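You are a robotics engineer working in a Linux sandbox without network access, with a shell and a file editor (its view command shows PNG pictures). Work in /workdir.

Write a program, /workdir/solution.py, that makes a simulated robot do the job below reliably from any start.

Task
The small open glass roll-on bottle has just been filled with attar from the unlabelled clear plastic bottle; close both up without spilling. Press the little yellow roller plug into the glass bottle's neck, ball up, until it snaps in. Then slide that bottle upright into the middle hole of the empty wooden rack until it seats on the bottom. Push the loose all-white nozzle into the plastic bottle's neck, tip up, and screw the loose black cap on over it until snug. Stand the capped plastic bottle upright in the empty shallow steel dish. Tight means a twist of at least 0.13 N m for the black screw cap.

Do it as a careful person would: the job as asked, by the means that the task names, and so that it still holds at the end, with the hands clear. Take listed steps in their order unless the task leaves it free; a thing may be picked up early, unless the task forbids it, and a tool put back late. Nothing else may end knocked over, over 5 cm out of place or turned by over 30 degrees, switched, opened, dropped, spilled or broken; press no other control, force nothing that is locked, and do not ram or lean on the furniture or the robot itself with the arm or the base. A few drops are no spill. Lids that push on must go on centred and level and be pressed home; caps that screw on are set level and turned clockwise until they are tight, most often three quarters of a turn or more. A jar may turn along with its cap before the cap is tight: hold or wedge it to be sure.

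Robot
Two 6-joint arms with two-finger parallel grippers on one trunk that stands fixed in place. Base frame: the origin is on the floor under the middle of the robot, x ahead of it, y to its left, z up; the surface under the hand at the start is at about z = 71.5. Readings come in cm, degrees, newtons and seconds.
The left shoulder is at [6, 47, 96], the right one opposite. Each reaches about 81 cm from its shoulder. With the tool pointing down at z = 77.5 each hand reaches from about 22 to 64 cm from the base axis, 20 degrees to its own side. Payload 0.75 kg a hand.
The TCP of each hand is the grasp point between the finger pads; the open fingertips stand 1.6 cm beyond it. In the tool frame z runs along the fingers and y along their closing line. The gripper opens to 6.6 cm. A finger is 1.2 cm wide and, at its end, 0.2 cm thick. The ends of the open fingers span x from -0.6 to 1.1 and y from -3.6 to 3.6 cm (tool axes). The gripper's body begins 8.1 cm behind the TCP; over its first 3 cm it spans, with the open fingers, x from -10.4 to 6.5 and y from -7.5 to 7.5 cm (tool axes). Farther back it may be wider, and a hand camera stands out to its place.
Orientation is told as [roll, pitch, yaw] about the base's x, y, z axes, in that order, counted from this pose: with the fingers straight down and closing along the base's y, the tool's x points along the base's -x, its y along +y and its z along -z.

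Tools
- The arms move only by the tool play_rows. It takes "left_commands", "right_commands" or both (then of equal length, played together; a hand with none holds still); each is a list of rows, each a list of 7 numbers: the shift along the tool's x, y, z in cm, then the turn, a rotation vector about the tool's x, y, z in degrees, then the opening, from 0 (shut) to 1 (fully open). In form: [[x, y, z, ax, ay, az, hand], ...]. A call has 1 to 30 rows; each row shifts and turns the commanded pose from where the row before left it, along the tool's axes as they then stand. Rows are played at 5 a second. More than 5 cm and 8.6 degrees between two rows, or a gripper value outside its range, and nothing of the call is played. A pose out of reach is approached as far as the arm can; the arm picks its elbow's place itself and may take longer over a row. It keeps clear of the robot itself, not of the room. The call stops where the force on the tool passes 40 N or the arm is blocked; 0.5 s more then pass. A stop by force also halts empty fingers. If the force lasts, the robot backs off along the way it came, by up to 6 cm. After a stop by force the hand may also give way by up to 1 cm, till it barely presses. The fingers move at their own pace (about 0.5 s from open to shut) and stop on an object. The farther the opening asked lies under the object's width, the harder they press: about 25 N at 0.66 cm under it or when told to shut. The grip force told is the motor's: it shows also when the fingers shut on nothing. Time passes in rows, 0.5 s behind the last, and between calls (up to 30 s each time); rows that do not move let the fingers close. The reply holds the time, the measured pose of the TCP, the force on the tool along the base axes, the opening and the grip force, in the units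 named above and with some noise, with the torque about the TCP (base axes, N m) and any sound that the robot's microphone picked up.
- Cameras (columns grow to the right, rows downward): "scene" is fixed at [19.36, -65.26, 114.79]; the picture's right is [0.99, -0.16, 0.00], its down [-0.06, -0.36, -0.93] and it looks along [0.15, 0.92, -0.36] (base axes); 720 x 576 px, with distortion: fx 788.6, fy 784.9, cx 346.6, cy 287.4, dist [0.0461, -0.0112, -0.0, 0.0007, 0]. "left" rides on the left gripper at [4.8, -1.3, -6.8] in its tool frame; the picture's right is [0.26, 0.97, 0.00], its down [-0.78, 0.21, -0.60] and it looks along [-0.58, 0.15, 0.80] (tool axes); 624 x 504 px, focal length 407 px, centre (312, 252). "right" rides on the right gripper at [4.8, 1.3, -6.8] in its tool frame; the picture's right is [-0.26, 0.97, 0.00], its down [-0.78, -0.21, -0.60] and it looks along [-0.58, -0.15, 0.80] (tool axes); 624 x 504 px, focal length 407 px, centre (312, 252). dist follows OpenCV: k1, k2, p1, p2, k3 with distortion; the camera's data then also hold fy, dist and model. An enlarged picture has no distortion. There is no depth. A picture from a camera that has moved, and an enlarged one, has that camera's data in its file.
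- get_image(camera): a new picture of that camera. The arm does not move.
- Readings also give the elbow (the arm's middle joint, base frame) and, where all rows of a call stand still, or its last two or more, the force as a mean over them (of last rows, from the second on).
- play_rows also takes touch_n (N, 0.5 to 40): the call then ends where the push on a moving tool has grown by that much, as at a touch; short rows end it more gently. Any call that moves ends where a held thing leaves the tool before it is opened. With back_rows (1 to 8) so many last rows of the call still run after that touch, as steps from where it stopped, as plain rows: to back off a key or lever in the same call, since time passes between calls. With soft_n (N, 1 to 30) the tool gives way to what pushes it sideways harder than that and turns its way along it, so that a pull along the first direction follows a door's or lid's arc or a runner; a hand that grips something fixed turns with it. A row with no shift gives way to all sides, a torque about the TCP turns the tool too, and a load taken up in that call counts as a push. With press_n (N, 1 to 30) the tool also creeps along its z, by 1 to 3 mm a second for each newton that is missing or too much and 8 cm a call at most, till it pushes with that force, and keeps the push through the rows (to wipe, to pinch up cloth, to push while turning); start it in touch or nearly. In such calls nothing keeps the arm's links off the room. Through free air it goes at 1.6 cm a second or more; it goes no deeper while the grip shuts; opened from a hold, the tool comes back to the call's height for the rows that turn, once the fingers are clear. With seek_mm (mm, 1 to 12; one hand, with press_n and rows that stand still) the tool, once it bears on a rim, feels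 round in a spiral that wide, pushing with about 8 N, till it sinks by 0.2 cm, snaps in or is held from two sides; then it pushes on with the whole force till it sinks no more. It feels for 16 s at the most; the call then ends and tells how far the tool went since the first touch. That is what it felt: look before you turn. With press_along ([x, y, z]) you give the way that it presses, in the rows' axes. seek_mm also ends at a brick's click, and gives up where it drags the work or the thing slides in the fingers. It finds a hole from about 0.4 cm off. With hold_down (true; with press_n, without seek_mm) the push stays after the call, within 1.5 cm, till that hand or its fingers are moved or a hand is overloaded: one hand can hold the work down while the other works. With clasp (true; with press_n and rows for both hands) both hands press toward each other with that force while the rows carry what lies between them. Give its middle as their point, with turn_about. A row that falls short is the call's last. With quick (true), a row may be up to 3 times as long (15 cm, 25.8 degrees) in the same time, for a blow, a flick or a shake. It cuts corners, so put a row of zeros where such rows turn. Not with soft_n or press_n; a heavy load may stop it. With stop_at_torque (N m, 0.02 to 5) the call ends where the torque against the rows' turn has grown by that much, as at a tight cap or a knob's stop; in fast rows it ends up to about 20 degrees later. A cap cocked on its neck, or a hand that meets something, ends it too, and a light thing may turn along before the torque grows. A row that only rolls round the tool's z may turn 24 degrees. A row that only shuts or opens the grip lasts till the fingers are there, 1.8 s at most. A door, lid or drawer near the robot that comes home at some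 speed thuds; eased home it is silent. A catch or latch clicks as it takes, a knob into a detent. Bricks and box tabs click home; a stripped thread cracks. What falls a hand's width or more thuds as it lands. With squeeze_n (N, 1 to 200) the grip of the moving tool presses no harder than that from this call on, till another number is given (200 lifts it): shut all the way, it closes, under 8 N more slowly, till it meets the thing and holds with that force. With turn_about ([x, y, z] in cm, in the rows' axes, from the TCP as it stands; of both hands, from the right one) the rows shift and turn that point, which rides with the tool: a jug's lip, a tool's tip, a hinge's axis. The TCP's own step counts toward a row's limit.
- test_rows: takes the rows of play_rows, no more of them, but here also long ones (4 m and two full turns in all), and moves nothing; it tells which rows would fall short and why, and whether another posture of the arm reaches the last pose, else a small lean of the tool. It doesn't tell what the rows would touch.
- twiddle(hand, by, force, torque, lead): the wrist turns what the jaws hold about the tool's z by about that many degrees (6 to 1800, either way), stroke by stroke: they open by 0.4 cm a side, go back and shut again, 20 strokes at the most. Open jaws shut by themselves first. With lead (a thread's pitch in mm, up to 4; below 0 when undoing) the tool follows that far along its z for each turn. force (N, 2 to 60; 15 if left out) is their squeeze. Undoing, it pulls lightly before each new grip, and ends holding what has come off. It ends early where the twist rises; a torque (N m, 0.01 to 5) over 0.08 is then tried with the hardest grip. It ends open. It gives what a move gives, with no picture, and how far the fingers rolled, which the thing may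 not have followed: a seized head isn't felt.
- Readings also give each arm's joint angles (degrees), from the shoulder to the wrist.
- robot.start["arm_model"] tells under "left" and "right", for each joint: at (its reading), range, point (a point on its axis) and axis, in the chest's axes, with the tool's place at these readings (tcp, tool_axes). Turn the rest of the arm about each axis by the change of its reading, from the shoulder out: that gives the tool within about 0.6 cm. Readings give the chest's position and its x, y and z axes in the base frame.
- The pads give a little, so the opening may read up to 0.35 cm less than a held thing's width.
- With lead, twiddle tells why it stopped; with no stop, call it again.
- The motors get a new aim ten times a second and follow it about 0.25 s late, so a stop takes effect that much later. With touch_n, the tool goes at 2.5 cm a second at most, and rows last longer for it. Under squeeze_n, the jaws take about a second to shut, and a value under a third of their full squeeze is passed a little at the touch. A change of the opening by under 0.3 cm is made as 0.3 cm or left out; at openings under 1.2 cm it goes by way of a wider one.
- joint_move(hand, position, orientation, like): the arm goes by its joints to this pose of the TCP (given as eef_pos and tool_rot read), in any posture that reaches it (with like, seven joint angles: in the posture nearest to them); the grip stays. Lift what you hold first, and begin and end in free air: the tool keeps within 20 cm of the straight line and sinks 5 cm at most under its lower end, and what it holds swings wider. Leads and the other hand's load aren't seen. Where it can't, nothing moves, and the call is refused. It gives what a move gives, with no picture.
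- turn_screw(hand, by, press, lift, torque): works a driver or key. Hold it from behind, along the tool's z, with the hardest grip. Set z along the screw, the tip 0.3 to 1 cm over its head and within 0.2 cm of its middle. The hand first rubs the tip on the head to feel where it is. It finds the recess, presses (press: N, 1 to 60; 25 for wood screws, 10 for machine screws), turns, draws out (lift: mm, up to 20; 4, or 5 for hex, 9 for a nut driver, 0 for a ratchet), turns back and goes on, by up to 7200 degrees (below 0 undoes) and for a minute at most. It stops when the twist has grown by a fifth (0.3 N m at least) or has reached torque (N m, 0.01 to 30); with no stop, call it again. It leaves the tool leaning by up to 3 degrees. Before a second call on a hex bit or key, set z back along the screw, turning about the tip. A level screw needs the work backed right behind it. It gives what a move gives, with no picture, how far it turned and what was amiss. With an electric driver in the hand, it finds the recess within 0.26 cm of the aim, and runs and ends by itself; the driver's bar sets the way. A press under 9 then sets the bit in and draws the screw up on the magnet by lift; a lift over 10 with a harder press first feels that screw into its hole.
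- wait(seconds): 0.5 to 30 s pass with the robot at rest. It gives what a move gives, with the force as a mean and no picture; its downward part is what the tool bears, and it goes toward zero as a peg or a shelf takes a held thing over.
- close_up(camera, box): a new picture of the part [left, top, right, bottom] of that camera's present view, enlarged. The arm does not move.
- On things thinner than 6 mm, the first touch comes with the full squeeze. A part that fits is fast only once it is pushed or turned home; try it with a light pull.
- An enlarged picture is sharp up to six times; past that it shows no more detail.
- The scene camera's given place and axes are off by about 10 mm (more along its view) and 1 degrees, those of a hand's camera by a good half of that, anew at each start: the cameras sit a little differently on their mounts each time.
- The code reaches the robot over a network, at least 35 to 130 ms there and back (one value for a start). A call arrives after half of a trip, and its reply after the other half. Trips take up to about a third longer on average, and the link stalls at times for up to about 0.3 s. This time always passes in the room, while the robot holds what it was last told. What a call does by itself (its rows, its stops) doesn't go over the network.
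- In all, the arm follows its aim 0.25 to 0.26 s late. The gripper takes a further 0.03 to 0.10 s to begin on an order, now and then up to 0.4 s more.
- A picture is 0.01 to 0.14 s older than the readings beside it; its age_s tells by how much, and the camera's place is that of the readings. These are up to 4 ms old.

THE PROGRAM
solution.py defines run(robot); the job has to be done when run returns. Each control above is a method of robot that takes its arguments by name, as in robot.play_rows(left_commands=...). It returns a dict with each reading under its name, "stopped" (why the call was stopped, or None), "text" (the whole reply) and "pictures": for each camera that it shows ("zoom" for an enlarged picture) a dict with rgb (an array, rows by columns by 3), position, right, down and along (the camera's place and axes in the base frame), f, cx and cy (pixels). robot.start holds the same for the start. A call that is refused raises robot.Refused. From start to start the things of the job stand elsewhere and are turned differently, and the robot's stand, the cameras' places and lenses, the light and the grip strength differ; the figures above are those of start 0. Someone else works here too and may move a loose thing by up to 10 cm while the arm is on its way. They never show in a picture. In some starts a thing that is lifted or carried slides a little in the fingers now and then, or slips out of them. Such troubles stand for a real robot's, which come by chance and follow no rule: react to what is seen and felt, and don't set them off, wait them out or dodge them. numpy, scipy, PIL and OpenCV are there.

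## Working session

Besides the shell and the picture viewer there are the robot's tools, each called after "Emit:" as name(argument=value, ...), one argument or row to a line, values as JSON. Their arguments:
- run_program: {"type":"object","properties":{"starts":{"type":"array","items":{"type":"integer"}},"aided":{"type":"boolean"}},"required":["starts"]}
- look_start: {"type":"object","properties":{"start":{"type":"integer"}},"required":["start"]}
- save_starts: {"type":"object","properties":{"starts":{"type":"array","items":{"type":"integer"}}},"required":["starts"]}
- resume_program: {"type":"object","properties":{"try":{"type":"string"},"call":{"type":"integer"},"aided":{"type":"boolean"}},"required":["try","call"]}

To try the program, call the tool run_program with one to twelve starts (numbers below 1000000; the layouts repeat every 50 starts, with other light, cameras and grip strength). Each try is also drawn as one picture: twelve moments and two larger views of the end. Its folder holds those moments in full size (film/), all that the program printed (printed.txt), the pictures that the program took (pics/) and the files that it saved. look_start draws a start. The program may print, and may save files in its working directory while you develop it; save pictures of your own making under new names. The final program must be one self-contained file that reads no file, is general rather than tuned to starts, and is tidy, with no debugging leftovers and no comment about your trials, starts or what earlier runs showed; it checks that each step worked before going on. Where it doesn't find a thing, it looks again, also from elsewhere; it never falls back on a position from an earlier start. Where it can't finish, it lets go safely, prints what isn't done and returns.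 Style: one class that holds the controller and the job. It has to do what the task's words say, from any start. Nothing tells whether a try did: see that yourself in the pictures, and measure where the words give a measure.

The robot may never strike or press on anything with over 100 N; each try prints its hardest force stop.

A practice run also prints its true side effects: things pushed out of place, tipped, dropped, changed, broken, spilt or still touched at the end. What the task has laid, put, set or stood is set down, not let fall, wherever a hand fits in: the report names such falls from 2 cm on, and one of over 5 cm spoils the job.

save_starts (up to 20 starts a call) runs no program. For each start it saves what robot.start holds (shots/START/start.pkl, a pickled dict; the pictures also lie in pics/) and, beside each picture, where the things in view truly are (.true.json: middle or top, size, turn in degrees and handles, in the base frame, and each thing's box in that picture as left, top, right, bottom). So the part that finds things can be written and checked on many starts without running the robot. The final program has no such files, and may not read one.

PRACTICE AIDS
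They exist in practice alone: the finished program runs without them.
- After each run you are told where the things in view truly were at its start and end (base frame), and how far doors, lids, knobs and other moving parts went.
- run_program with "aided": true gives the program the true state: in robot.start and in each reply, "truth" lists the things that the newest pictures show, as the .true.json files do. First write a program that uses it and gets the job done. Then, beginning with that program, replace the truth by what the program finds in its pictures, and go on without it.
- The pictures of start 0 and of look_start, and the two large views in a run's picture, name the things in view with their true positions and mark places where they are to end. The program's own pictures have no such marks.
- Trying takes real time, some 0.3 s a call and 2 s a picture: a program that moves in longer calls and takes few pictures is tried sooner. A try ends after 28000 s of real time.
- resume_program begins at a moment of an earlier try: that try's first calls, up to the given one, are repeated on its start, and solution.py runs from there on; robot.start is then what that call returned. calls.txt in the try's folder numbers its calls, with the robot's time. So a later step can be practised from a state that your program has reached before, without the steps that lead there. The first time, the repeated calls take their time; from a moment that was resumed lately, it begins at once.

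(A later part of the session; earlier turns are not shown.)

```bash
cd /workdir && ls && cat show.sh build.sh && wc -l src/*.py dev/*.py && cat src/p1_geometry.py
```

```text
__pycache__
build.sh
dev
layouts.json
m1.png
m2.png
mont.py
pics
runs
shots
show.sh
solution.py
src
start0
tab.py
#!/bin/bash
sed 's/hold\[[^]]*\]//; s/share 1.00//; s/  */ /g' /workdir/runs/$1/o.txt | cut -c1-170
#!/bin/bash
# ./build.sh [experiment]  -> src/job.py (final), solution.py (final or final+harness)
cd /workdir; cat src/p[0-9]_*.py > src/job.py
if [ -n "$1" ]; then cat src/job.py dev/harness.py dev/$1.py > solution.py; else cp src/job.py solution.py; fi
python3 -m py_compile solution.py
  1187 src/job.py
   172 src/p1_geometry.py
   346 src/p2_vision.py
   180 src/p3_control.py
   112 src/p4_looking.py
   231 src/p5_handling.py
   146 src/p6_job.py
    16 dev/a1.py
    16 dev/a10.py
    18 dev/a2.py
    33 dev/a3.py
    19 dev/a4.py
    49 dev/a5.py
    21 dev/a6.py
    11 dev/a7.py
     8 dev/a8.py
    15 dev/a9.py
     8 dev/b1.py
    41 dev/cal.py
     7 dev/ed.py
    25 dev/ex.py
   118 dev/harness.py
    88 dev/lib.py
    32 dev/load.py
    69 dev/mot.py
     7 dev/t1.py
    17 dev/t10.py
    10 dev/t11.py
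    18 dev/t12.py
    18 dev/t2.py
    33 dev/t3.py
    11 dev/t4.py
    28 dev/t5.py
     8 dev/t6.py
    15 dev/t7.py
     7 dev/t8.py
    13 dev/t9.py
    98 dev/truepose.py
   117 dev/vis.py
     5 dev/x_a.py
    12 dev/x_b.py
    14 dev/x_survey.py
  3399 total
"""Closes a roll-on bottle and a plastic bottle and puts both away. Lengths in cm, angles in radians."""
import itertools
from types import SimpleNamespace

import cv2
import numpy as np
from scipy.spatial.transform import Rotation

DEG = np.pi / 180
UP = np.array([0.0, 0.0, 1.0])
TABLE = 71.5
CRUISE = 13.0  # height over the table at which the hand and its load pass over everything

# ---------------------------------------------------------------- the arms

JOINTS = [0, 1, 3, 4, 5, 6]  # the joints of the readings that move
DOWN = np.diag([-1.0, 1.0, -1.0])  # the tool's axes at zero roll, pitch and yaw
TIP = np.array([0.31, 0.0, 1.68])  # between the fingertips, in the tool frame
PADS = np.array([0.31, 0.0, 0.9])  # between the pads
WRIST = np.array([0.0, 0.0, -20.0])
REACH, STRETCH = 55.5, 58.0  # from shoulder to wrist: for fine work, and at the most
FULL_OPENING = 6.6
LAG = np.array([0.0, -1.3, -0.35, 0.0, 0.0, 0.0]) * DEG  # command minus reading, midway in the friction
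SLACK = np.array([0.1, 1.1, 0.3, 0.2, 0.2, 0.22]) * DEG  # how far a command must lead to beat the friction
JERK = np.array([0.06, 0.13, 0.2, 0.1, 0.12, 0.12]) * DEG  # scatter of a joint's small step
STIFFNESS = np.array([150.0, 160.0, 290.0, 45.0, 48.0, 80.0])  # N m / rad
# Likely size of an arm's errors: joint zeros, sag per N m, base shift and turn, camera shift and turn, fingers.
ERRORS = np.r_[[2 * DEG] * 6, np.array([0.01, 0.1, 0.1, 0.5, 0.5, 0.5]) * DEG, [0.5] * 3, [0.5 * DEG] * 3,
               [0.5] * 3, [0.5 * DEG] * 3, [0.08] * 3]


def rotation(vector):
    return cv2.Rodrigues(np.asarray(vector, float))[0]


def rotation_vector(matrix):
    return Rotation.from_matrix(matrix).as_rotvec()


def orthonormal(columns):
    left, _, right = np.linalg.svd(np.array(columns, float).T)
    return left @ right


def wrap(angle):
    return (angle + np.pi) % (2 * np.pi) - np.pi


def heading(vector):
    return np.arctan2(vector[..., 1], vector[..., 0])


def over(place, height):
    """The point at this height over a place on the table."""
    return np.array([place[0], place[1], TABLE + height])


def apart(one, other):
    return np.hypot(one[0] - other[0], one[1] - other[1])


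def attitude(yaw, lean=0.0):
    """Tool axes for fingers that point down and lean forward, in the direction of the yaw."""
    return rotation(UP * yaw) @ rotation([0, -lean, 0]) @ DOWN


def side_grip(foot):
    """For the left hand round the plastic bottle: the place of its pads, its way back, and its axes."""
    return over(foot, 5.7), attitude(-95 * DEG)[:, 0], attitude(-95 * DEG, 78 * DEG)


def yaw_of(axes):
    return np.arctan2(-axes[0, 1], axes[1, 1])


def lean_of(axes):
    return np.arctan2(-axes[2, 0], -axes[2, 2])


def bearing(arm, point):
    return heading(np.asarray(point)[:2] - arm.shoulder[:2])


def make_arm(start, name):
    model, picture = start["arm_model"][name], start["pictures"][name]
    chest = np.array(start["chest position"])
    points, spindles = np.array(model["point"])[JOINTS] + chest, np.array(model["axis"])[JOINTS]
    tcp, axes = np.array(model["tcp"]) + chest, orthonormal(model["tool_axes"])
    zero = np.array(model["at"])[JOINTS] * DEG
    return SimpleNamespace(
        name=name, side=np.sign(points[1, 1]), shoulder=points[1], points=points, tcp=tcp, axes=axes, zero=zero,
        spindles=spindles / np.linalg.norm(spindles, axis=1)[:, None], limits=np.array(model["range"])[JOINTS] * DEG,
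        eye=axes.T @ (picture["position"] - tcp), sight=axes.T @ camera_axes(picture),
        lens=np.array([picture["f"], picture["cx"], picture["cy"]]), size=np.array(picture["rgb"].shape[1::-1]),
        errors=np.zeros(len(ERRORS)), joints=zero.copy(), command=zero.copy(), lag=LAG.copy(),
        opening=FULL_OPENING, load=None, hold=None, lean=0.0)


def spindle(arm):
    """The point between the fingertips that is nearest to the wrist's axis."""
    return np.array([np.clip(-arm.errors[24], -0.02, 0.3), 0.0, TIP[2]])


def camera_axes(picture):
    return orthonormal([picture["right"], picture["down"], picture["along"]])


def chain(arm, joints):
    """The TCP and the tool's axes as the motors tell them, with a point on each joint and its axis."""
    turn, shift, points, spindles = np.eye(3), np.zeros(3), np.empty((6, 3)), np.empty((6, 3))
    for i, angle in enumerate(joints - arm.zero):
        points[i], spindles[i] = turn @ arm.points[i] + shift, turn @ arm.spindles[i]
        turn = turn @ rotation(arm.spindles[i] * angle)
        shift = points[i] - turn @ arm.points[i]
    return turn @ arm.tcp + shift, turn @ arm.axes, points, spindles


def jacobian(arm, joints, tip):
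    tcp, axes, points, spindles = chain(arm, joints)
    return np.vstack([np.cross(spindles, tcp + axes @ tip - points).T, spindles.T])


def weight_torques(arm, joints):
    """Roughly what the arm's own weight asks of each joint, in N m."""
    tcp, axes, points, spindles = chain(arm, joints)
    masses = ((1, (points[1] + points[2]) / 2, 8.0), (3, (points[2] + points[4]) / 2, 8.0),
              (4, points[4] + axes[:, 2] * 7, 8.0), (5, tcp + axes @ [-6, 0, -10], 2.0))
    return sum(weight / 100 * (np.cross(centre - points, -UP) * spindles).sum(1) * (np.arange(6) <= joint)
               for joint, centre, weight in masses)


def flange(arm, joints, errors, torques=None):
    """Where the tool frame truly is, given the arm's errors."""
    torques = weight_torques(arm, joints) if torques is None else torques
    tcp, axes = chain(arm, joints + errors[:6] + errors[6:12] * torques)[:2]
    turn = rotation(errors[15:18])
    return turn @ (tcp - arm.shoulder) + arm.shoulder + errors[12:15], turn @ axes


def tool_pose(arm, joints, tip):
    """True place of a point that rides with the fingers, and the tool's true axes."""
    tcp, axes = flange(arm, joints, arm.errors)
    return tcp + axes @ (tip + arm.errors[24:27]), axes


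def camera_pose(arm, joints, errors, torques=None):
    tcp, axes = flange(arm, joints, errors, torques)
    return tcp + axes @ (arm.eye + errors[18:21]), axes @ rotation(errors[21:24]) @ arm.sight


def solve(arm, point, axes, joints, tip=None):
    """Joint readings that bring the tip truly to a pose (without a tip: that read as this TCP), and the miss."""
    scale = np.array([1, 1, 1, 20, 20, 20])
    for _ in range(40):
        now, turn = chain(arm, joints)[:2] if tip is None else tool_pose(arm, joints, tip)
        miss = np.r_[point - now, rotation_vector(axes @ turn.T)] * scale
        if np.abs(miss).max() < 1e-3:
            break
        slopes = jacobian(arm, joints, np.zeros(3) if tip is None else tip) * scale[:, None]
        step = np.linalg.solve(slopes.T @ slopes + 0.01 * np.eye(6), slopes.T @ miss)
        joints = joints + step * min(1.0, 0.3 / np.abs(step).max())
    return joints, np.linalg.norm(miss)


def posture(arm, point, axes, tip):
    """Joint readings for a pose, with the elbow up as at the start and the wrist bent as the fingers point."""
    joints, was, now = arm.zero.copy(), bearing(arm, arm.tcp), bearing(arm, point)
    joints[0] += (now - was) * np.sign(arm.spindles[0, 2])
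    joints[5] += (wrap(yaw_of(axes) - now) - wrap(yaw_of(arm.axes) - was)) * np.sign(arm.spindles[5, 2])
    joints[4] *= 1 if axes[2, 2] < -0.5 else -0.7
    return solve(arm, point, axes, joints, tip)[0]
```

```bash
cd /workdir && cat src/p2_vision.py
```

```text
# ---------------------------------------------------------------- the things

# profile: (radius, height) from foot to top.
# blob, to search by: (channel, height, inner radius, outer radius, full contrast between the two).
# rings, to measure by: (radius, height, first and last degree from the side that faces the camera, channel).
# The channels are those in which the inside is the brighter.
# grip: the fingertips' height; width: what the jaws then read; seat: the foot's height when home on its bottle;
# rim: the height at which the next part meets it.
SHAPES = {
    "rack": dict(
        profile=[(3.2, 0), (3.2, 3.1)], spread=3.6 * np.arange(-2, 3), floor=0.8, hole=2.2),
    "dish": dict(
        profile=[(4.0, 0), (5.0, 1.7)], blob=("blue", 0.7, 3.4, 6.2, 1.0), floor=0.4,
        rings=[(4.95, 1.7, 0, 360, "pale")]),
    "plug": dict(
        profile=[(0.48, 0), (0.62, 0.8), (0.53, 1.2), (0.2, 1.6)], blob=("yellow", 1.0, 0.3, 1.6, 0.5),
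        rings=[(0.62, 0.77, -96, 96, "yellow"), (0.43, 1.35, 130, 230, "green")],
        grip=1.07, width=0.86, seat=5.83, rim=1.6),
    "nozzle": dict(
        profile=[(0.92, 0), (1.0, 1.27), (0.25, 2.15)], blob=("blue", 1.1, 0.6, 2.2, 0.9),
        rings=[(0.99, 1.27, 80, 280, "blue"), (0.92, 0.02, -50, 50, "pale")],
        grip=1.55, width=0.52, seat=8.07, rim=1.27),
    "cap": dict(
        profile=[(1.29, 0), (1.29, 2.6)], blob=("black", 1.3, 0.6, 3.1, 0.6),
        rings=[(1.27, 2.57, 60, 300, "black"), (1.28, 0.02, -60, 60, "-blue")],
        grip=1.1, width=2.44, seat=7.95, rim=2.6),
    "plastic bottle": dict(
        profile=[(2.3, 0), (2.3, 7.0), (1.3, 9.15)], blob=("blue", 7.95, 1.08, 3.6, 0.5),
        rings=[(1.185, 7.95, -70, 70, "white"), (0.985, 7.9, 120, 240, "-white")],
        grip=8.1, width=2.1, rim=9.15),
    "glass bottle": dict(
        profile=[(0.9, 0), (0.9, 5.2), (0.67, 6.6)], blob=("pale", 5.8, 0.4, 1.7, 0.2),
        rings=[(0.665, 6.57, 100, 260, "blue"), (0.505, 6.6, 0, 360, "-blue")],
        grip=4.0, width=1.7, rim=6.6),
}
# The corners of a finger in the tool frame, with y counted from its pad: four at the tip, four at the root.
FINGER = np.array([[0.8, 0.17, 1.69], [0.81, 0, 1.69], [-0.18, 0, 1.675], [-0.18, 0.17, 1.675],
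                   [1.62, 1.965, -2.4], [1.62, 0.4, -2.4], [-1.66, 0.4, -2.4], [-1.66, 1.965, -2.4]])


def make_thing(name):
    return SimpleNamespace(**{"name": name, "foot": None, "yaw": 0.0, "spread": [0.0], **SHAPES[name]})


def height_of(thing):
    return thing.profile[-1][1]


def top_of(thing):
    """The height of a thing's top over the table."""
    return thing.foot[2] - TABLE + height_of(thing)


def opening_for(thing):
    return thing.width + 2.0


def mark_of(thing):
    """The point on a thing's axis that its rings lie round."""
    return UP * np.mean([ring[1] for ring in thing.rings])


def crown(bottle, part):
    """From now on a bottle is known by the part that sits on it."""
    bottle.profile = bottle.profile + [(radius, height + part.seat) for radius, height in part.profile]
    bottle.rings = [(radius, height + part.seat, *rest) for radius, height, *rest in part.rings]
    bottle.blob = (part.blob[0], part.blob[1] + part.seat, *part.blob[2:])
    bottle.rim = part.seat + part.rim
    if part.width > bottle.width:
        bottle.grip, bottle.width = part.seat + part.grip, part.width


def pillars(thing):
    """A thing as upright cylinders: x, y and z of the top, and the radius."""
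    return np.array([np.r_[thing.foot + rotation(UP * thing.yaw) @ [along, 0, height], radius]
                     for along in thing.spread for radius, height in thing.profile])


def holes(rack):
    return np.array([rack.foot + rotation(UP * rack.yaw) @ [along, 0, height_of(rack)] for along in rack.spread])


# ---------------------------------------------------------------- pictures

CELL = 0.2
PLAN = np.stack(np.meshgrid(np.arange(14, 72, CELL), np.arange(-44, 44, CELL)), -1)  # the table that is searched


def make_view(arm, picture, opening):
    few = picture["rgb"][::6, ::6].reshape(-1, 3).astype(np.float32)
    wood = few[(few[:, 0] > 1.25 * few[:, 2]) & (few[:, 0] > 1.15 * few[:, 1]) & (few[:, 2] > 0.35 * few[:, 0] + 8)]
    return refresh(SimpleNamespace(
        arm=arm, joints=arm.joints.copy(), torques=weight_torques(arm, arm.joints), opening=opening, sightings=[],
        rgb=picture["rgb"], wood=np.median(wood if len(wood) > 200 else few, axis=0), focal=picture["f"],
        centre=np.array([picture["cx"], picture["cy"]]) - 0.5))


def refresh(view):
    """Place a view by what is now known of its arm's errors, and mask the fingers."""
    view.eye, view.axes = camera_pose(view.arm, view.joints, view.arm.errors, view.torques)
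    view.clear = np.ones(view.rgb.shape[:2], np.float32)
    for side in (-1, 1):
        corners = finger_corners(view, side, view.arm.errors)
        corners[4:] += 0.7 * (corners[4:] - corners[:4])
        hide(view.clear, pixels(view, corners), 0.008 * view.focal)
    return view


def finger_corners(view, side, errors):
    tcp, axes = flange(view.arm, view.joints, errors, view.torques)
    return tcp + ((FINGER + [0, view.opening / 2, 0]) * [1, side, 1] + errors[24:27]) @ axes.T


def hide(mask, corners, margin):
    hull = cv2.convexHull(np.clip(corners, -3e4, 3e4).astype(np.int32))
    cv2.fillPoly(mask, [hull], 0)
    cv2.polylines(mask, [hull], True, 0, max(1, int(2 * margin)))


def cover(view, things):
    """A copy of a view's mask that leaves out these things too."""
    mask, angles = view.clear.copy(), np.arange(12) * np.pi / 6
    circle = np.c_[np.cos(angles), np.sin(angles), 0 * angles]
    for thing in things:
        hide(mask, pixels(view, np.vstack([pillar[:3] + pillar[3] * circle for pillar in pillars(thing)])), 3)
    return mask


def pixels(view, points):
    rays = (points - view.eye) @ view.axes
    return view.centre + view.focal * rays[..., :2] / np.maximum(rays[..., 2:], 0.5)


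def trace_back(view, pixel, z):
    ray = view.axes @ np.r_[(pixel - view.centre) / view.focal, 1]
    return view.eye + ray * (z - view.eye[2]) / ray[2]


def sample(image, places):
    return cv2.remap(image, places.astype(np.float32), None, cv2.INTER_LINEAR)


def channel(view, name, blur, window=np.s_[:, :]):
    """One feature of a picture's colours, with the table's colour as the unit. A leading minus turns it round."""
    if name.startswith("-"):
        return -channel(view, name[1:], blur, window)
    rgb = cv2.GaussianBlur(view.rgb[window].astype(np.float32), (0, 0), blur)
    red, green, blue = np.moveaxis(rgb / view.wood, -1, 0)
    return {"blue": lambda: blue, "green": lambda: green, "black": lambda: blue - 2 * red,
            "yellow": lambda: 2 * green - red - blue, "pale": lambda: 3 * (blue - red) / (red + blue + 0.2),
            "white": lambda: np.maximum(rgb.min(2) - 150, 0) / 50}[name]()


# ---------------------------------------------------------------- outlines
# An outline is a list of strokes: (points along a line, channel), brighter on the left as the camera sees it.


def ring_outline(view, rings, foot):
    strokes = []
    for radius, height, first, last, name in rings:
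        angles = heading(view.eye - foot) + np.arange(first, last + 1, 6) * DEG
        strokes.append((foot + np.c_[radius * np.cos(angles), radius * np.sin(angles), height + 0 * angles], name))
    return strokes


def hole_outline(rack, middle, yaw):
    corners = rack.hole / 2 * np.array([[1, 1, 0], [-1, 1, 0], [-1, -1, 0], [1, -1, 0]]) @ rotation(UP * yaw).T
    return [(middle + np.linspace(one, other, 13)[1:-1], "-green")
            for one, other in zip(corners, np.roll(corners, -1, axis=0))]


def finger_outline(view, side):
    corners = finger_corners(view, side, view.arm.errors)
    corners[4:] = corners[:4] + 0.4 * (corners[4:] - corners[:4])
    edge = corners[[4, 0, 1, 2, 6][::side]]
    return [(np.linspace(one, other, 4 + int(10 * np.linalg.norm(other - one))), "-green")
            for one, other in zip(edge, edge[1:])]


def match(view, outline, reach):
    """Shift an outline by up to so many cm till it lies on the picture's edges.
    Returns the shift in pixels, how well it fits (0 to 1) and the share of it that is in sight."""
    scale = view.focal / np.linalg.norm(outline[0][0][0] - view.eye)
    lines = [pixels(view, points) for points, _ in outline]
    spots = np.vstack([(line[1:] + line[:-1]) / 2 for line in lines])
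    lefts = np.vstack([np.diff(line, axis=0)[:, ::-1] * [1, -1] for line in lines])
    lefts /= np.linalg.norm(lefts, axis=1)[:, None] + 1e-9
    names = np.concatenate([[name] * (len(points) - 1) for points, name in outline])
    shift, reach, coarse = np.zeros(2), reach * scale, np.clip(0.03 * scale, 1.0, 3.5)
    corner = np.maximum(spots.min(0) - reach - 20, 0).astype(int)
    end = np.minimum(spots.max(0) + reach + 20, view.arm.size).astype(int)
    if np.any(end - corner < 20):
        return shift, 0.0, 0.0
    window, best = np.s_[corner[1]:end[1], corner[0]:end[0]], 0.0
    for blur, step in ((coarse, max(coarse, reach / 80)), (1.0, 0.3 * coarse), (1.0, 0.08 * coarse)):
        steps = step * np.arange(-int(reach / step), int(reach / step) + 1)
        shifts = shift + np.stack(np.meshgrid(steps, steps), -1).reshape(-1, 1, 2)
        seen, fits = sample(view.clear, spots + shift[None, None])[0] > 0.99, np.zeros(len(shifts))
        for name in set(names[seen]):
            image, part = channel(view, name, blur, window), seen & (names == name)
            places, across = spots[part] + shifts - corner, lefts[part] * blur
            rise = sample(image, places + across) - sample(image, places - across)
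            fits += (rise / (np.abs(rise) + 0.15)).sum(1) / seen.sum()
        shift, reach, best = shifts[fits.argmax(), 0] if seen.any() else shift, 1.3 * step, max(best, fits.max())
    return shift, best, seen.mean()


def fit_rings(view, thing, foot, reach):
    """Where a thing's foot lies at this height, how well it fits there and the share of it in sight."""
    mark = mark_of(thing)
    for span in (reach, 0.1):
        shift, fit, share = match(view, ring_outline(view, thing.rings, foot), span)
        foot = trace_back(view, pixels(view, foot + mark) + shift, foot[2] + mark[2]) - mark
    return foot, fit, share


def fit_depth(view, thing, foot, reach):
    """The same, with the height left open as well: it shows in the size of the rings."""
    feet, fits, shares = zip(*(fit_rings(view, thing, foot + UP * rise, reach) for rise in np.linspace(-0.9, 0.9, 13)))
    weights = np.maximum(np.array(fits) - 0.85 * max(fits), 0) + 1e-9
    return np.average(feet, axis=0, weights=weights), max(fits), max(shares)


# ---------------------------------------------------------------- searching


def plan_view(view, image, height):
    """A picture as if seen straight from above, true for what lies at this height."""
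    return sample(image, pixels(view, np.dstack([PLAN, np.full(PLAN.shape[:2], TABLE + height)])))


def ring_kernel(radius):
    size = int(radius / CELL + 0.5)
    kernel, angles = np.zeros((2 * size + 1,) * 2, np.uint8), np.arange(16) * np.pi / 8
    kernel[tuple(np.rint(size + radius / CELL * np.array([np.cos(angles), np.sin(angles)])).astype(int))] = 1
    return kernel


def blob_map(view, clear, name, height, inner, outer):
    """How much brighter than its surroundings each place is, and where that can be told."""
    near = np.linalg.norm(PLAN - view.eye[:2], axis=-1) < 1.5 * (view.eye[2] - TABLE)
    seen = (near & (plan_view(view, clear, height) > 0.99)).astype(np.float32)
    plan = plan_view(view, channel(view, name, 1.5), height)
    core = cv2.filter2D(plan, -1, ring_kernel(inner) / ring_kernel(inner).sum())
    soft = cv2.blur(plan * seen, (5, 5)) / (cv2.blur(seen, (5, 5)) + 1e-3)
    around = cv2.dilate(soft * seen - 9 * (1 - seen), ring_kernel(outer))
    seen = cv2.erode(seen, ring_kernel(0.8 * inner + 0.4))
    return seen * (core - around), seen


def peaks(scores, count, spacing):
    scores, found = scores.copy(), []
    for _ in range(count):
        best = np.unravel_index(scores.argmax(), scores.shape)
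        found.append((PLAN[best], scores[best]))
        scores[np.linalg.norm(PLAN - PLAN[best], axis=-1) < spacing] = -9
    return found


def find_holes(view, rack):
    """The rack's holes from right to left, as a row of evenly spaced dark blobs; None unless all of them show."""
    scores = blob_map(view, view.clear, "-green", height_of(rack), 0.4, 1.8)[0]
    spots = np.array(sorted((place for place, score in peaks(scores, 12, 2.0) if score > 0.15), key=lambda p: p[1]))
    for one, other in itertools.combinations(spots, 2):
        gaps = np.linalg.norm(np.linspace(one, other, len(rack.spread))[:, None] - spots, axis=-1)
        if abs(apart(one, other) / np.ptp(rack.spread) - 1) < 0.2 and gaps.min(1).max() < 0.8:
            return np.array([over(spot, height_of(rack)) for spot in spots[gaps.argmin(1)]])
    return None


def find_thing(views, thing, others):
    """Where a thing stands out in most views and shows its outline, the others aside; None if nowhere."""
    votes, count = [], 2
    for view in views:
        scores, seen = blob_map(view, cover(view, others), *thing.blob[:4])
        votes.append(np.clip(scores / thing.blob[4], 0, 1))
        count = count + seen
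    best, most = None, 0.04
    for place, score in peaks(cv2.blur((np.sum(votes, axis=0) - np.max(votes, axis=0)) / count, (3, 3)), 3, 3.0):
        fits = [fit_rings(view, thing, over(place, 0), 0.8) for view in views]
        feet, fits = ([found[i] for found in fits if found[2] > 0.6] for i in (0, 1))
        if len(feet) > 1 and score * np.median(fits) > most:
            best, most = np.median(feet, axis=0), score * np.median(fits)
    return best


# ---------------------------------------------------------------- calibration


def sight(view, name, offset, point, outline, reach, least=0.9):
    """Note where in a view a point of a thing lies, if its outline is there."""
    shift, fit, share = match(view, outline, reach)
    if fit > 0.35 and share > least:
        view.sightings.append((name, np.array(offset, float), pixels(view, point) + shift))


def sight_holes(view, rack, middles, reach):
    for along, middle in zip(rack.spread, middles):
        outline = hole_outline(rack, middle, heading(middles[-1] - middles[0]))
        sight(view, rack.name, [along, 0, height_of(rack)], middle, outline, reach, 0.65)


def sight_fingers(views, reach):
    """The fingers stand still in an arm's views, so a blend of the views shows them on a plain ground."""
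    blend = SimpleNamespace(**vars(views[0]))
    blend.rgb, blend.clear = np.percentile([view.rgb for view in views], 70, axis=0), np.ones_like(blend.clear)
    for side in (-1, 1):
        tip = finger_corners(blend, side, blend.arm.errors)[1]
        sight(blend, "finger", [0, side, 0], tip, finger_outline(blend, side), reach)


def calibrate(arms, views, things):
    """Fit the arms' errors and the things' places to all sightings. Returns the usual miss in pixels."""
    count = len(arms) * len(ERRORS)
    first = np.concatenate([arm.errors / ERRORS for arm in arms] + [np.r_[t.foot[:2], t.yaw] for t in things])

    def misses(values):
        for arm, errors in zip(arms, values[:count].reshape(len(arms), -1)):
            arm.errors = errors * ERRORS
        for thing, place in zip(things, values[count:].reshape(-1, 3)):
            thing.foot, thing.yaw = over(place, 0), place[2]
        frames = {thing.name: (thing.foot, rotation(UP * thing.yaw)) for thing in things}
        found = [values[:count], 0.1 * (values - first)[count:]]
        for view in filter(lambda view: view.sightings, views):
            view.eye, view.axes = camera_pose(view.arm, view.joints, view.arm.errors, view.torques)
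            points = [finger_corners(view, offset[1], view.arm.errors)[1] if name == "finger"
                      else frames[name][0] + frames[name][1] @ offset for name, offset, _ in view.sightings]
            found.append((pixels(view, np.array(points)) - [pixel for _, _, pixel in view.sightings]).ravel() / 0.5)
        return np.concatenate(found)

    values = first
    for _ in range(12):
        now = misses(values)
        slopes = np.array([misses(values + nudge) - now for nudge in 1e-5 * np.eye(len(values))]).T / 1e-5
        weights = 1 / (1 + (now / max(2.0, 4 * np.median(np.abs(now[len(values):])))) ** 2)
        weights[:len(values)] = 1
        step = np.linalg.solve(slopes.T * weights @ slopes, -slopes.T * weights @ now)
        values = values + step
        if np.abs(step).max() < 0.02:
            break
    left = misses(values)[len(values):]
    for view in views:
        refresh(view)
    return 0.5 * np.median(np.abs(left))
```

```bash
cd /workdir && cat src/p3_control.py src/p4_looking.py
```

```text
# ---------------------------------------------------------------- the controller

# Views of a survey: the place looked at (from the rack), yaw and lean in degrees, the camera's height.
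OUTLOOKS = {
    "right": [((-7, -12), 90, 0, 26), ((-10, -18), 0, 0, 28), ((-10, -20), -45, 0, 24), ((-7, -8), 50, 20, 26),
              ((-12, -12), 150, 0, 26), ((-18, -28), 40, -10, 30), ((-20, -12), 80, 0, 30), ((-20, -24), 120, 10, 26)],
    "left": [((-5, -3), -45, -5, 34), ((-4, 2), -90, 0, 24), ((-7, 0), 0, 0, 28), ((-8, 2), 50, 0, 24),
             ((-6, 0), -45, 20, 26), ((-10, 0), -150, 0, 26), ((-20, -14), -70, 0, 32), ((-20, 0), -20, -10, 30),
             ((-20, -4), -120, 10, 26)],
}
# The hand as balls (x, y, z, radius) in the tool frame: a finger with y counted from its pad, and the rest,
# which takes in the camera's line of sight.
FINGER_BALLS = np.array([[0.3, 0.1, 1.2, 0.6], [0.15, 0.5, 0, 1.0], [0, 1.1, -1.5, 1.4], [0, 1.2, -3.0, 1.8],
                         [0, 1.0, -4.8, 2.5]])
BODY_BALLS = np.array([[4.9, 1.3, -7.2, 2.4], [4.9, -1.3, -7.2, 2.4], [0, 5.5, -10.5, 2.5], [0, -5.5, -10.5, 2.5],
                       [0, 0, -10.5, 2.5], [-4.5, 0, -11, 2.8], [-8.3, 0, -11, 2.8], [2.6, 0, -2.5, 0.8],
                       [1.4, 0, 0, 0.5]])
SHELF = (16.0, 88.0)  # the robot's own shelf ends at this x and z
TWIST = np.array([7, 14, 21, 14, 7, 0, -7, -14, -21, -14, -7, 0]) * DEG
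TIGHT = 0.35  # N m as the wrist reads it: the 0.13 that is asked, the joint's friction and a margin


class Trouble(Exception):
    """A step that can't be finished."""


class AttarJob:
    """Controller of both arms, and the job done with them."""

    def __init__(self, robot):
        self.robot, self.reply = robot, robot.start
        self.left, self.right = make_arm(robot.start, "left"), make_arm(robot.start, "right")
        self.arms = (self.right, self.left)
        self.things = [make_thing(name) for name in SHAPES]
        self.rack, self.dish, self.plug, self.nozzle, self.cap, self.plastic, self.glass = self.things
        self.loose = list(self.things)  # what is still to be looked for on the table
        self.edge = None  # the x of the table's front edge, at the most

    # ------------------------------------------------------------ moving

    def read(self, reply):
        self.reply = reply
        for arm in self.arms:
            axes = Rotation.from_euler("xyz", reply[arm.name + "_tool_rot"], degrees=True).as_matrix() @ DOWN
            guess = np.array(reply[arm.name + "_joint angles"])[JOINTS] * DEG
            arm.joints = solve(arm, np.array(reply[arm.name + "_eef_pos"]), axes, guess)[0]
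            if arm.load is not None:
                arm.load.foot = self.pose(arm, arm.hold)[0]

    def rest(self, seconds=0.5):
        self.read(self.robot.wait(seconds=seconds))

    def width(self, arm):
        return self.reply[arm.name + "_grip_width"]

    def twist(self, arm):
        """The torque with which the wrist turns clockwise."""
        return -chain(arm, arm.joints)[1][:, 2] @ self.reply[arm.name + "_moment"]

    def pose(self, arm, tip=TIP):
        return tool_pose(arm, arm.joints, tip)

    def play(self, arm, commands, **options):
        """Send joint commands as rows. Returns whether all of them were played."""
        rows, (point, axes) = [], chain(arm, arm.command)[:2]
        for command in commands:
            goal, goal_axes = chain(arm, command)[:2]
            turn = rotation_vector(axes.T @ goal_axes)
            count = int(max(np.linalg.norm(goal - point) / 4.5, np.linalg.norm(turn) / (8.3 * DEG))) + 1
            for _ in range(count):
                rows.append(np.r_[axes.T @ (goal - point) / count, turn / count / DEG, arm.opening / FULL_OPENING])
                axes = axes @ rotation(turn / count)
            point = goal
        for first in range(0, len(rows), 30):
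            part = np.array(rows[first:first + 30]).tolist()
            self.read(self.robot.play_rows(**{arm.name + "_commands": part}, **options))
            if self.reply["stopped"] or "out of reach" in self.reply["text"]:
                arm.command, arm.lag = arm.joints.copy(), LAG.copy()
                return False
        arm.command = commands[-1].copy()
        return True

    def anchor(self, arm, joints=None):
        """Command joints outright, in free air; by default the present ones, as rows only add up, and drift."""
        command = (arm.joints if joints is None else joints) + LAG
        point, axes = chain(arm, command)[:2]
        angles = Rotation.from_matrix(axes @ DOWN.T).as_euler("xyz", degrees=True)
        try:
            self.read(self.robot.joint_move(hand=arm.name, position=point.tolist(), orientation=angles.tolist(),
                                            like=np.insert(command / DEG, 2, 0).tolist()))
        except self.robot.Refused:
            return False
        arm.command, arm.lag = arm.joints.copy() if self.reply["stopped"] else command, LAG.copy()
        return not self.reply["stopped"]

    def move(self, arm, point, axes=None, tip=TIP, pace=3.5):
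        """Take the tip along a straight line, so many cm a row, leading each joint by its friction."""
        start, start_axes = self.pose(arm, tip)
        axes = start_axes if axes is None else axes
        yaws = [bearing(arm, p) + wrap(yaw_of(a) - bearing(arm, p)) for p, a in ((start, start_axes), (point, axes))]
        first, last = (rotation(-UP * yaw) @ a for yaw, a in zip(yaws, (start_axes, axes)))
        lean = rotation_vector(last @ first.T)
        swing = np.hypot(np.linalg.norm(lean), yaws[1] - yaws[0])
        count = int(max(np.linalg.norm(point - start) / pace, swing / (7 * DEG))) + 1
        path = [arm.joints]
        for share in np.arange(1, count + 1) / count:
            turn = rotation(UP * np.interp(share, [0, 1], yaws)) @ rotation(lean * share) @ first
            joints, miss = solve(arm, start + (point - start) * share, turn, path[-1], tip)
            if miss > 0.5:
                raise Trouble(f"the {arm.name} hand can't reach {np.round(point).tolist()}")
            path.append(joints)
        leads = arm.lag + SLACK * np.clip(np.diff(path, axis=0) / 1e-3, -1, 1)
        commands = list(path[1:] + leads)
        if self.play(arm, commands + commands[-1:] * (count > 2)):
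            arm.lag += 0.6 * (arm.command - arm.joints - leads[-1])
        elif self.reply["stopped"] or np.linalg.norm(self.pose(arm, tip)[0] - point) > 3:
            raise Trouble(f"the {arm.name} hand was stopped on its way")

    def nudge(self, arm, step):
        """Turn some joints a little, and keep the others stuck where they are."""
        moving = np.abs(step) > 1e-6
        still = np.clip(arm.command - arm.joints - arm.lag, -0.6 * SLACK, 0.6 * SLACK)
        lead = arm.lag + np.where(moving, np.sign(step) * SLACK, still)
        if self.play(arm, [arm.joints + step + lead]):
            arm.lag += np.where(moving, 0.6 * (arm.command - arm.joints - lead), 0)

    def settle(self, arm, point, axes, tip=TIP, across=0.05, height=0.1, tries=14):
        """Creep up to a pose with as few joints as possible. Returns whether it is reached."""
        scale = 1 / np.array([across, across, height] + [DEG] * 3)
        for left in range(tries, -1, -1):
            now, turn = self.pose(arm, tip)
            miss = np.r_[point - now, rotation_vector(axes @ turn.T)] * scale
            there = np.hypot(*miss[:2]) < 1 and abs(miss[2]) < 1 and np.linalg.norm(miss[3:]) < 1.3
            if there or not left:
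                return there
            slopes, choices = jacobian(arm, arm.joints, tip) * scale[:, None], []
            for chosen in itertools.product((0, 1), repeat=6):
                step = np.linalg.lstsq(slopes * chosen, miss, rcond=None)[0] * chosen
                cost = np.sum((slopes @ step - miss) ** 2) + 0.25 * np.sum((slopes * chosen * JERK) ** 2)
                choices.append((cost if any(chosen) else np.inf, step))
            self.nudge(arm, min(choices, key=lambda choice: choice[0])[1])

    def grip(self, arm, opening, squeeze=200):
        arm.opening = opening
        self.play(arm, [arm.command], squeeze_n=squeeze)
        return self.width(arm)

    def aim(self, arm, place, tip, sink, force=0.0, turn=0.0):
        """The joint command that brings the tip to a place near by, with the wrist turned, and bears down there:
        toward a point so many cm lower, and with about this force more. The stiff base and elbow stay as they are."""
        joints = arm.joints + np.eye(6)[5] * turn * np.sign(arm.spindles[5, 2])
        slopes, free = jacobian(arm, joints, tip), [1, 3, 4]
        joints[free] += np.linalg.solve(slopes[:3, free], place - tool_pose(arm, joints, tip)[0])
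        joints[1] -= sink / slopes[2, 1]
        lead = np.clip(slopes[2] / -10, -1, 1) * np.where(np.arange(6) == 1, 1, min(force / 6, 1))
        return joints + arm.lag + SLACK * lead - slopes[2] * force / 100 / STIFFNESS

    def roll(self, arm, angle, command=None, step=8 * DEG, **options):
        """Turn the wrist alone, counter-clockwise as seen from above."""
        command = arm.command if command is None else command
        turns = np.linspace(0, angle, int(abs(angle) / step) + 2) * np.sign(arm.spindles[5, 2])
        return self.play(arm, [command + np.eye(6)[5] * turn for turn in turns], **options)

    def travel(self, arm, point, axes, tip=TIP, height=CRUISE):
        """Rise to cruising height, cross over and come down to a pose."""
        start, pace = self.pose(arm, tip)[0], 3.5 if arm.load is None else 1.5
        if start[2] < TABLE + height - 0.5:
            self.move(arm, over(start, height), tip=tip, pace=min(pace, 2))
        self.move(arm, np.r_[point[:2], max(point[2], TABLE + height)], axes, tip, pace)
        if arm.load is None:
            self.anchor(arm)
        if point[2] < TABLE + height:
            self.move(arm, point, axes, tip, min(pace, 2))

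    def park(self, arm):
        point, tip = over([28, 42 * arm.side], 24), TIP if arm.load is None else arm.hold
        if apart(self.pose(arm, tip)[0], point) > 3:
            self.travel(arm, point - UP * (tip - TIP)[2], attitude(0, arm.lean), tip)

    # ------------------------------------------------------------ looking

    def snapshot(self, arm, point=None, span=None):
        """A picture from the hand at rest; given a point, an enlarged one of so many cm round it."""
        self.rest()
        if point is None:
            picture = self.robot.get_image(camera=arm.name)["pictures"][arm.name]
        else:
            eye, axes = camera_pose(arm, arm.joints, arm.errors)
            ray = (point - eye) @ axes
            half = np.clip(span / 2 * arm.lens[0] / np.linalg.norm(ray) / arm.size[1], 1 / 12, 1 / 2) * arm.size
            middle = np.clip(arm.lens[1:] + arm.lens[0] * ray[:2] / ray[2], half, arm.size - half)
            box = np.rint(np.r_[middle - half, middle + half]).astype(int).tolist()
            picture = self.robot.close_up(camera=arm.name, box=box)["pictures"]["zoom"]
        axes = camera_axes(picture) @ arm.sight.T
        arm.joints = solve(arm, picture["position"] - axes @ arm.eye, axes, arm.joints)[0]
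        return make_view(arm, picture, self.width(arm))

    def overlook(self, arm, place, yaw, lean, height):
        """A picture of a place on the table, with the camera at this height over it. Angles in degrees."""
        axes, tip = attitude(yaw * DEG, lean * DEG), TIP
        if arm.load is not None:
            axes, tip, height = attitude(yaw * DEG, arm.lean), arm.hold, max(height, CRUISE + 7 + arm.hold[2])
        ray = axes @ arm.sight @ [0, -0.22, 1]
        eye = over(place, 0) + ray * height / ray[2]
        wrist = eye + axes @ (WRIST - arm.eye) - arm.shoulder
        eye[:2] -= wrist[:2] * max(0.0, 1 - np.sqrt(STRETCH ** 2 - wrist[2] ** 2) / np.hypot(*wrist[:2]))
        self.travel(arm, eye + axes @ (tip - arm.eye), axes, tip)
        return self.snapshot(arm)

    def find_rack(self, arm):
        """Look from one side after another till the rack's holes show."""
        for place, yaw in (((46, 4), 45), ((46, 8), 90), ((50, 8), 0), ((42, 14), 70), ((42, -10), 20)):
            view = self.overlook(arm, place, yaw, 0, 33)
            middles = find_holes(view, self.rack)
            if middles is not None:
                self.rack.foot, self.rack.yaw = over(middles[2], 0), heading(middles[-1] - middles[0])
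                self.edge = self.rack.foot[0] - 30 if self.edge is None else self.edge
                return view
        raise Trouble("the rack isn't to be seen")

    def survey(self):
        """Look over the table with both hands and find what stands on it. Before the first step, calibrate too."""
        views, loads = [], [arm.load for arm in self.arms if arm.load is not None]
        for arm, other in (self.arms, self.arms[::-1]):
            self.park(other)
            if arm.load is None:
                self.grip(arm, FULL_OPENING)
            if not views and self.rack in self.loose:
                views.append(self.find_rack(arm))
            views += [self.overlook(arm, self.rack.foot[:2] + offset, *pose) for offset, *pose in OUTLOOKS[arm.name]]
        if self.plug in self.loose and not loads:
            self.learn_errors(views)
        elif self.rack in self.loose:
            self.place_rack(views)
        self.take_stock(views, [thing for thing in self.loose if thing not in [self.rack, *loads]])
        for thing in self.loose:
            if thing.foot is None:
                raise Trouble(f"the {thing.name} isn't to be seen")

    def take_stock(self, views, things):
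        known = [self.rack]
        for thing in things:
            thing.foot = find_thing(views, thing, known)
            known += [thing] * (thing.foot is not None)
        return known

    def learn_errors(self, views):
        """Calibrate on the rack's holes and the fingers, then on the opaque things as well."""
        own_views = [[view for view in views if view.arm is arm] for arm in self.arms]
        for view in views:
            view.arm.errors = np.zeros(len(ERRORS))
            middles = find_holes(refresh(view), self.rack)
            if middles is not None:
                sight_holes(view, self.rack, middles, 0.5)
        for own in own_views:
            sight_fingers(own, 1.3)
        calibrate(self.arms, views, [self.rack])
        marks = self.take_stock(views, [self.dish, self.plug, self.nozzle, self.cap])
        for reach in (1.2, 0.4):
            for view in views:
                view.sightings.clear()
                sight_holes(view, self.rack, holes(self.rack), reach)
                for thing in marks[1:]:
                    outline = ring_outline(view, thing.rings, thing.foot)
                    sight(view, thing.name, mark_of(thing), thing.foot + mark_of(thing), outline, reach)
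            for own in own_views:
                sight_fingers(own, 0.3)
            miss = calibrate(self.arms, views, marks)
        if miss > 0.5 or min(sum(len(view.sightings) for view in own) for own in own_views) < 20:
            raise Trouble("the pictures don't agree on where the arms are")

    def measure(self, arm, thing, reach, fitter=fit_rings):
        """Correct a thing's place by up to so many cm, from an enlarged picture."""
        view = self.snapshot(arm, thing.foot + mark_of(thing), 2 * (thing.rings[0][0] + reach) + 1.5)
        view.clear = cover(view, [other for other in self.things if top_of(other) > top_of(thing) + 1])
        foot, fit, share = fitter(view, thing, thing.foot, reach)
        if fit < 0.3 or share < 0.2:
            raise Trouble(f"the {thing.name} isn't where it was")
        thing.foot = foot

    def place_rack(self, views):
        """Correct the rack's place by those of its holes that show in these views."""
        feet = []
        for view in views:
            sight_holes(view, self.rack, holes(self.rack), 0.7)
            feet += [trace_back(view, pixel, TABLE + offset[2]) - rotation(UP * self.rack.yaw) @ offset
                     for _, offset, pixel in view.sightings]
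        if len(feet) < 2:
            raise Trouble("the rack isn't where it was")
        self.rack.foot = np.median(feet, axis=0)
```

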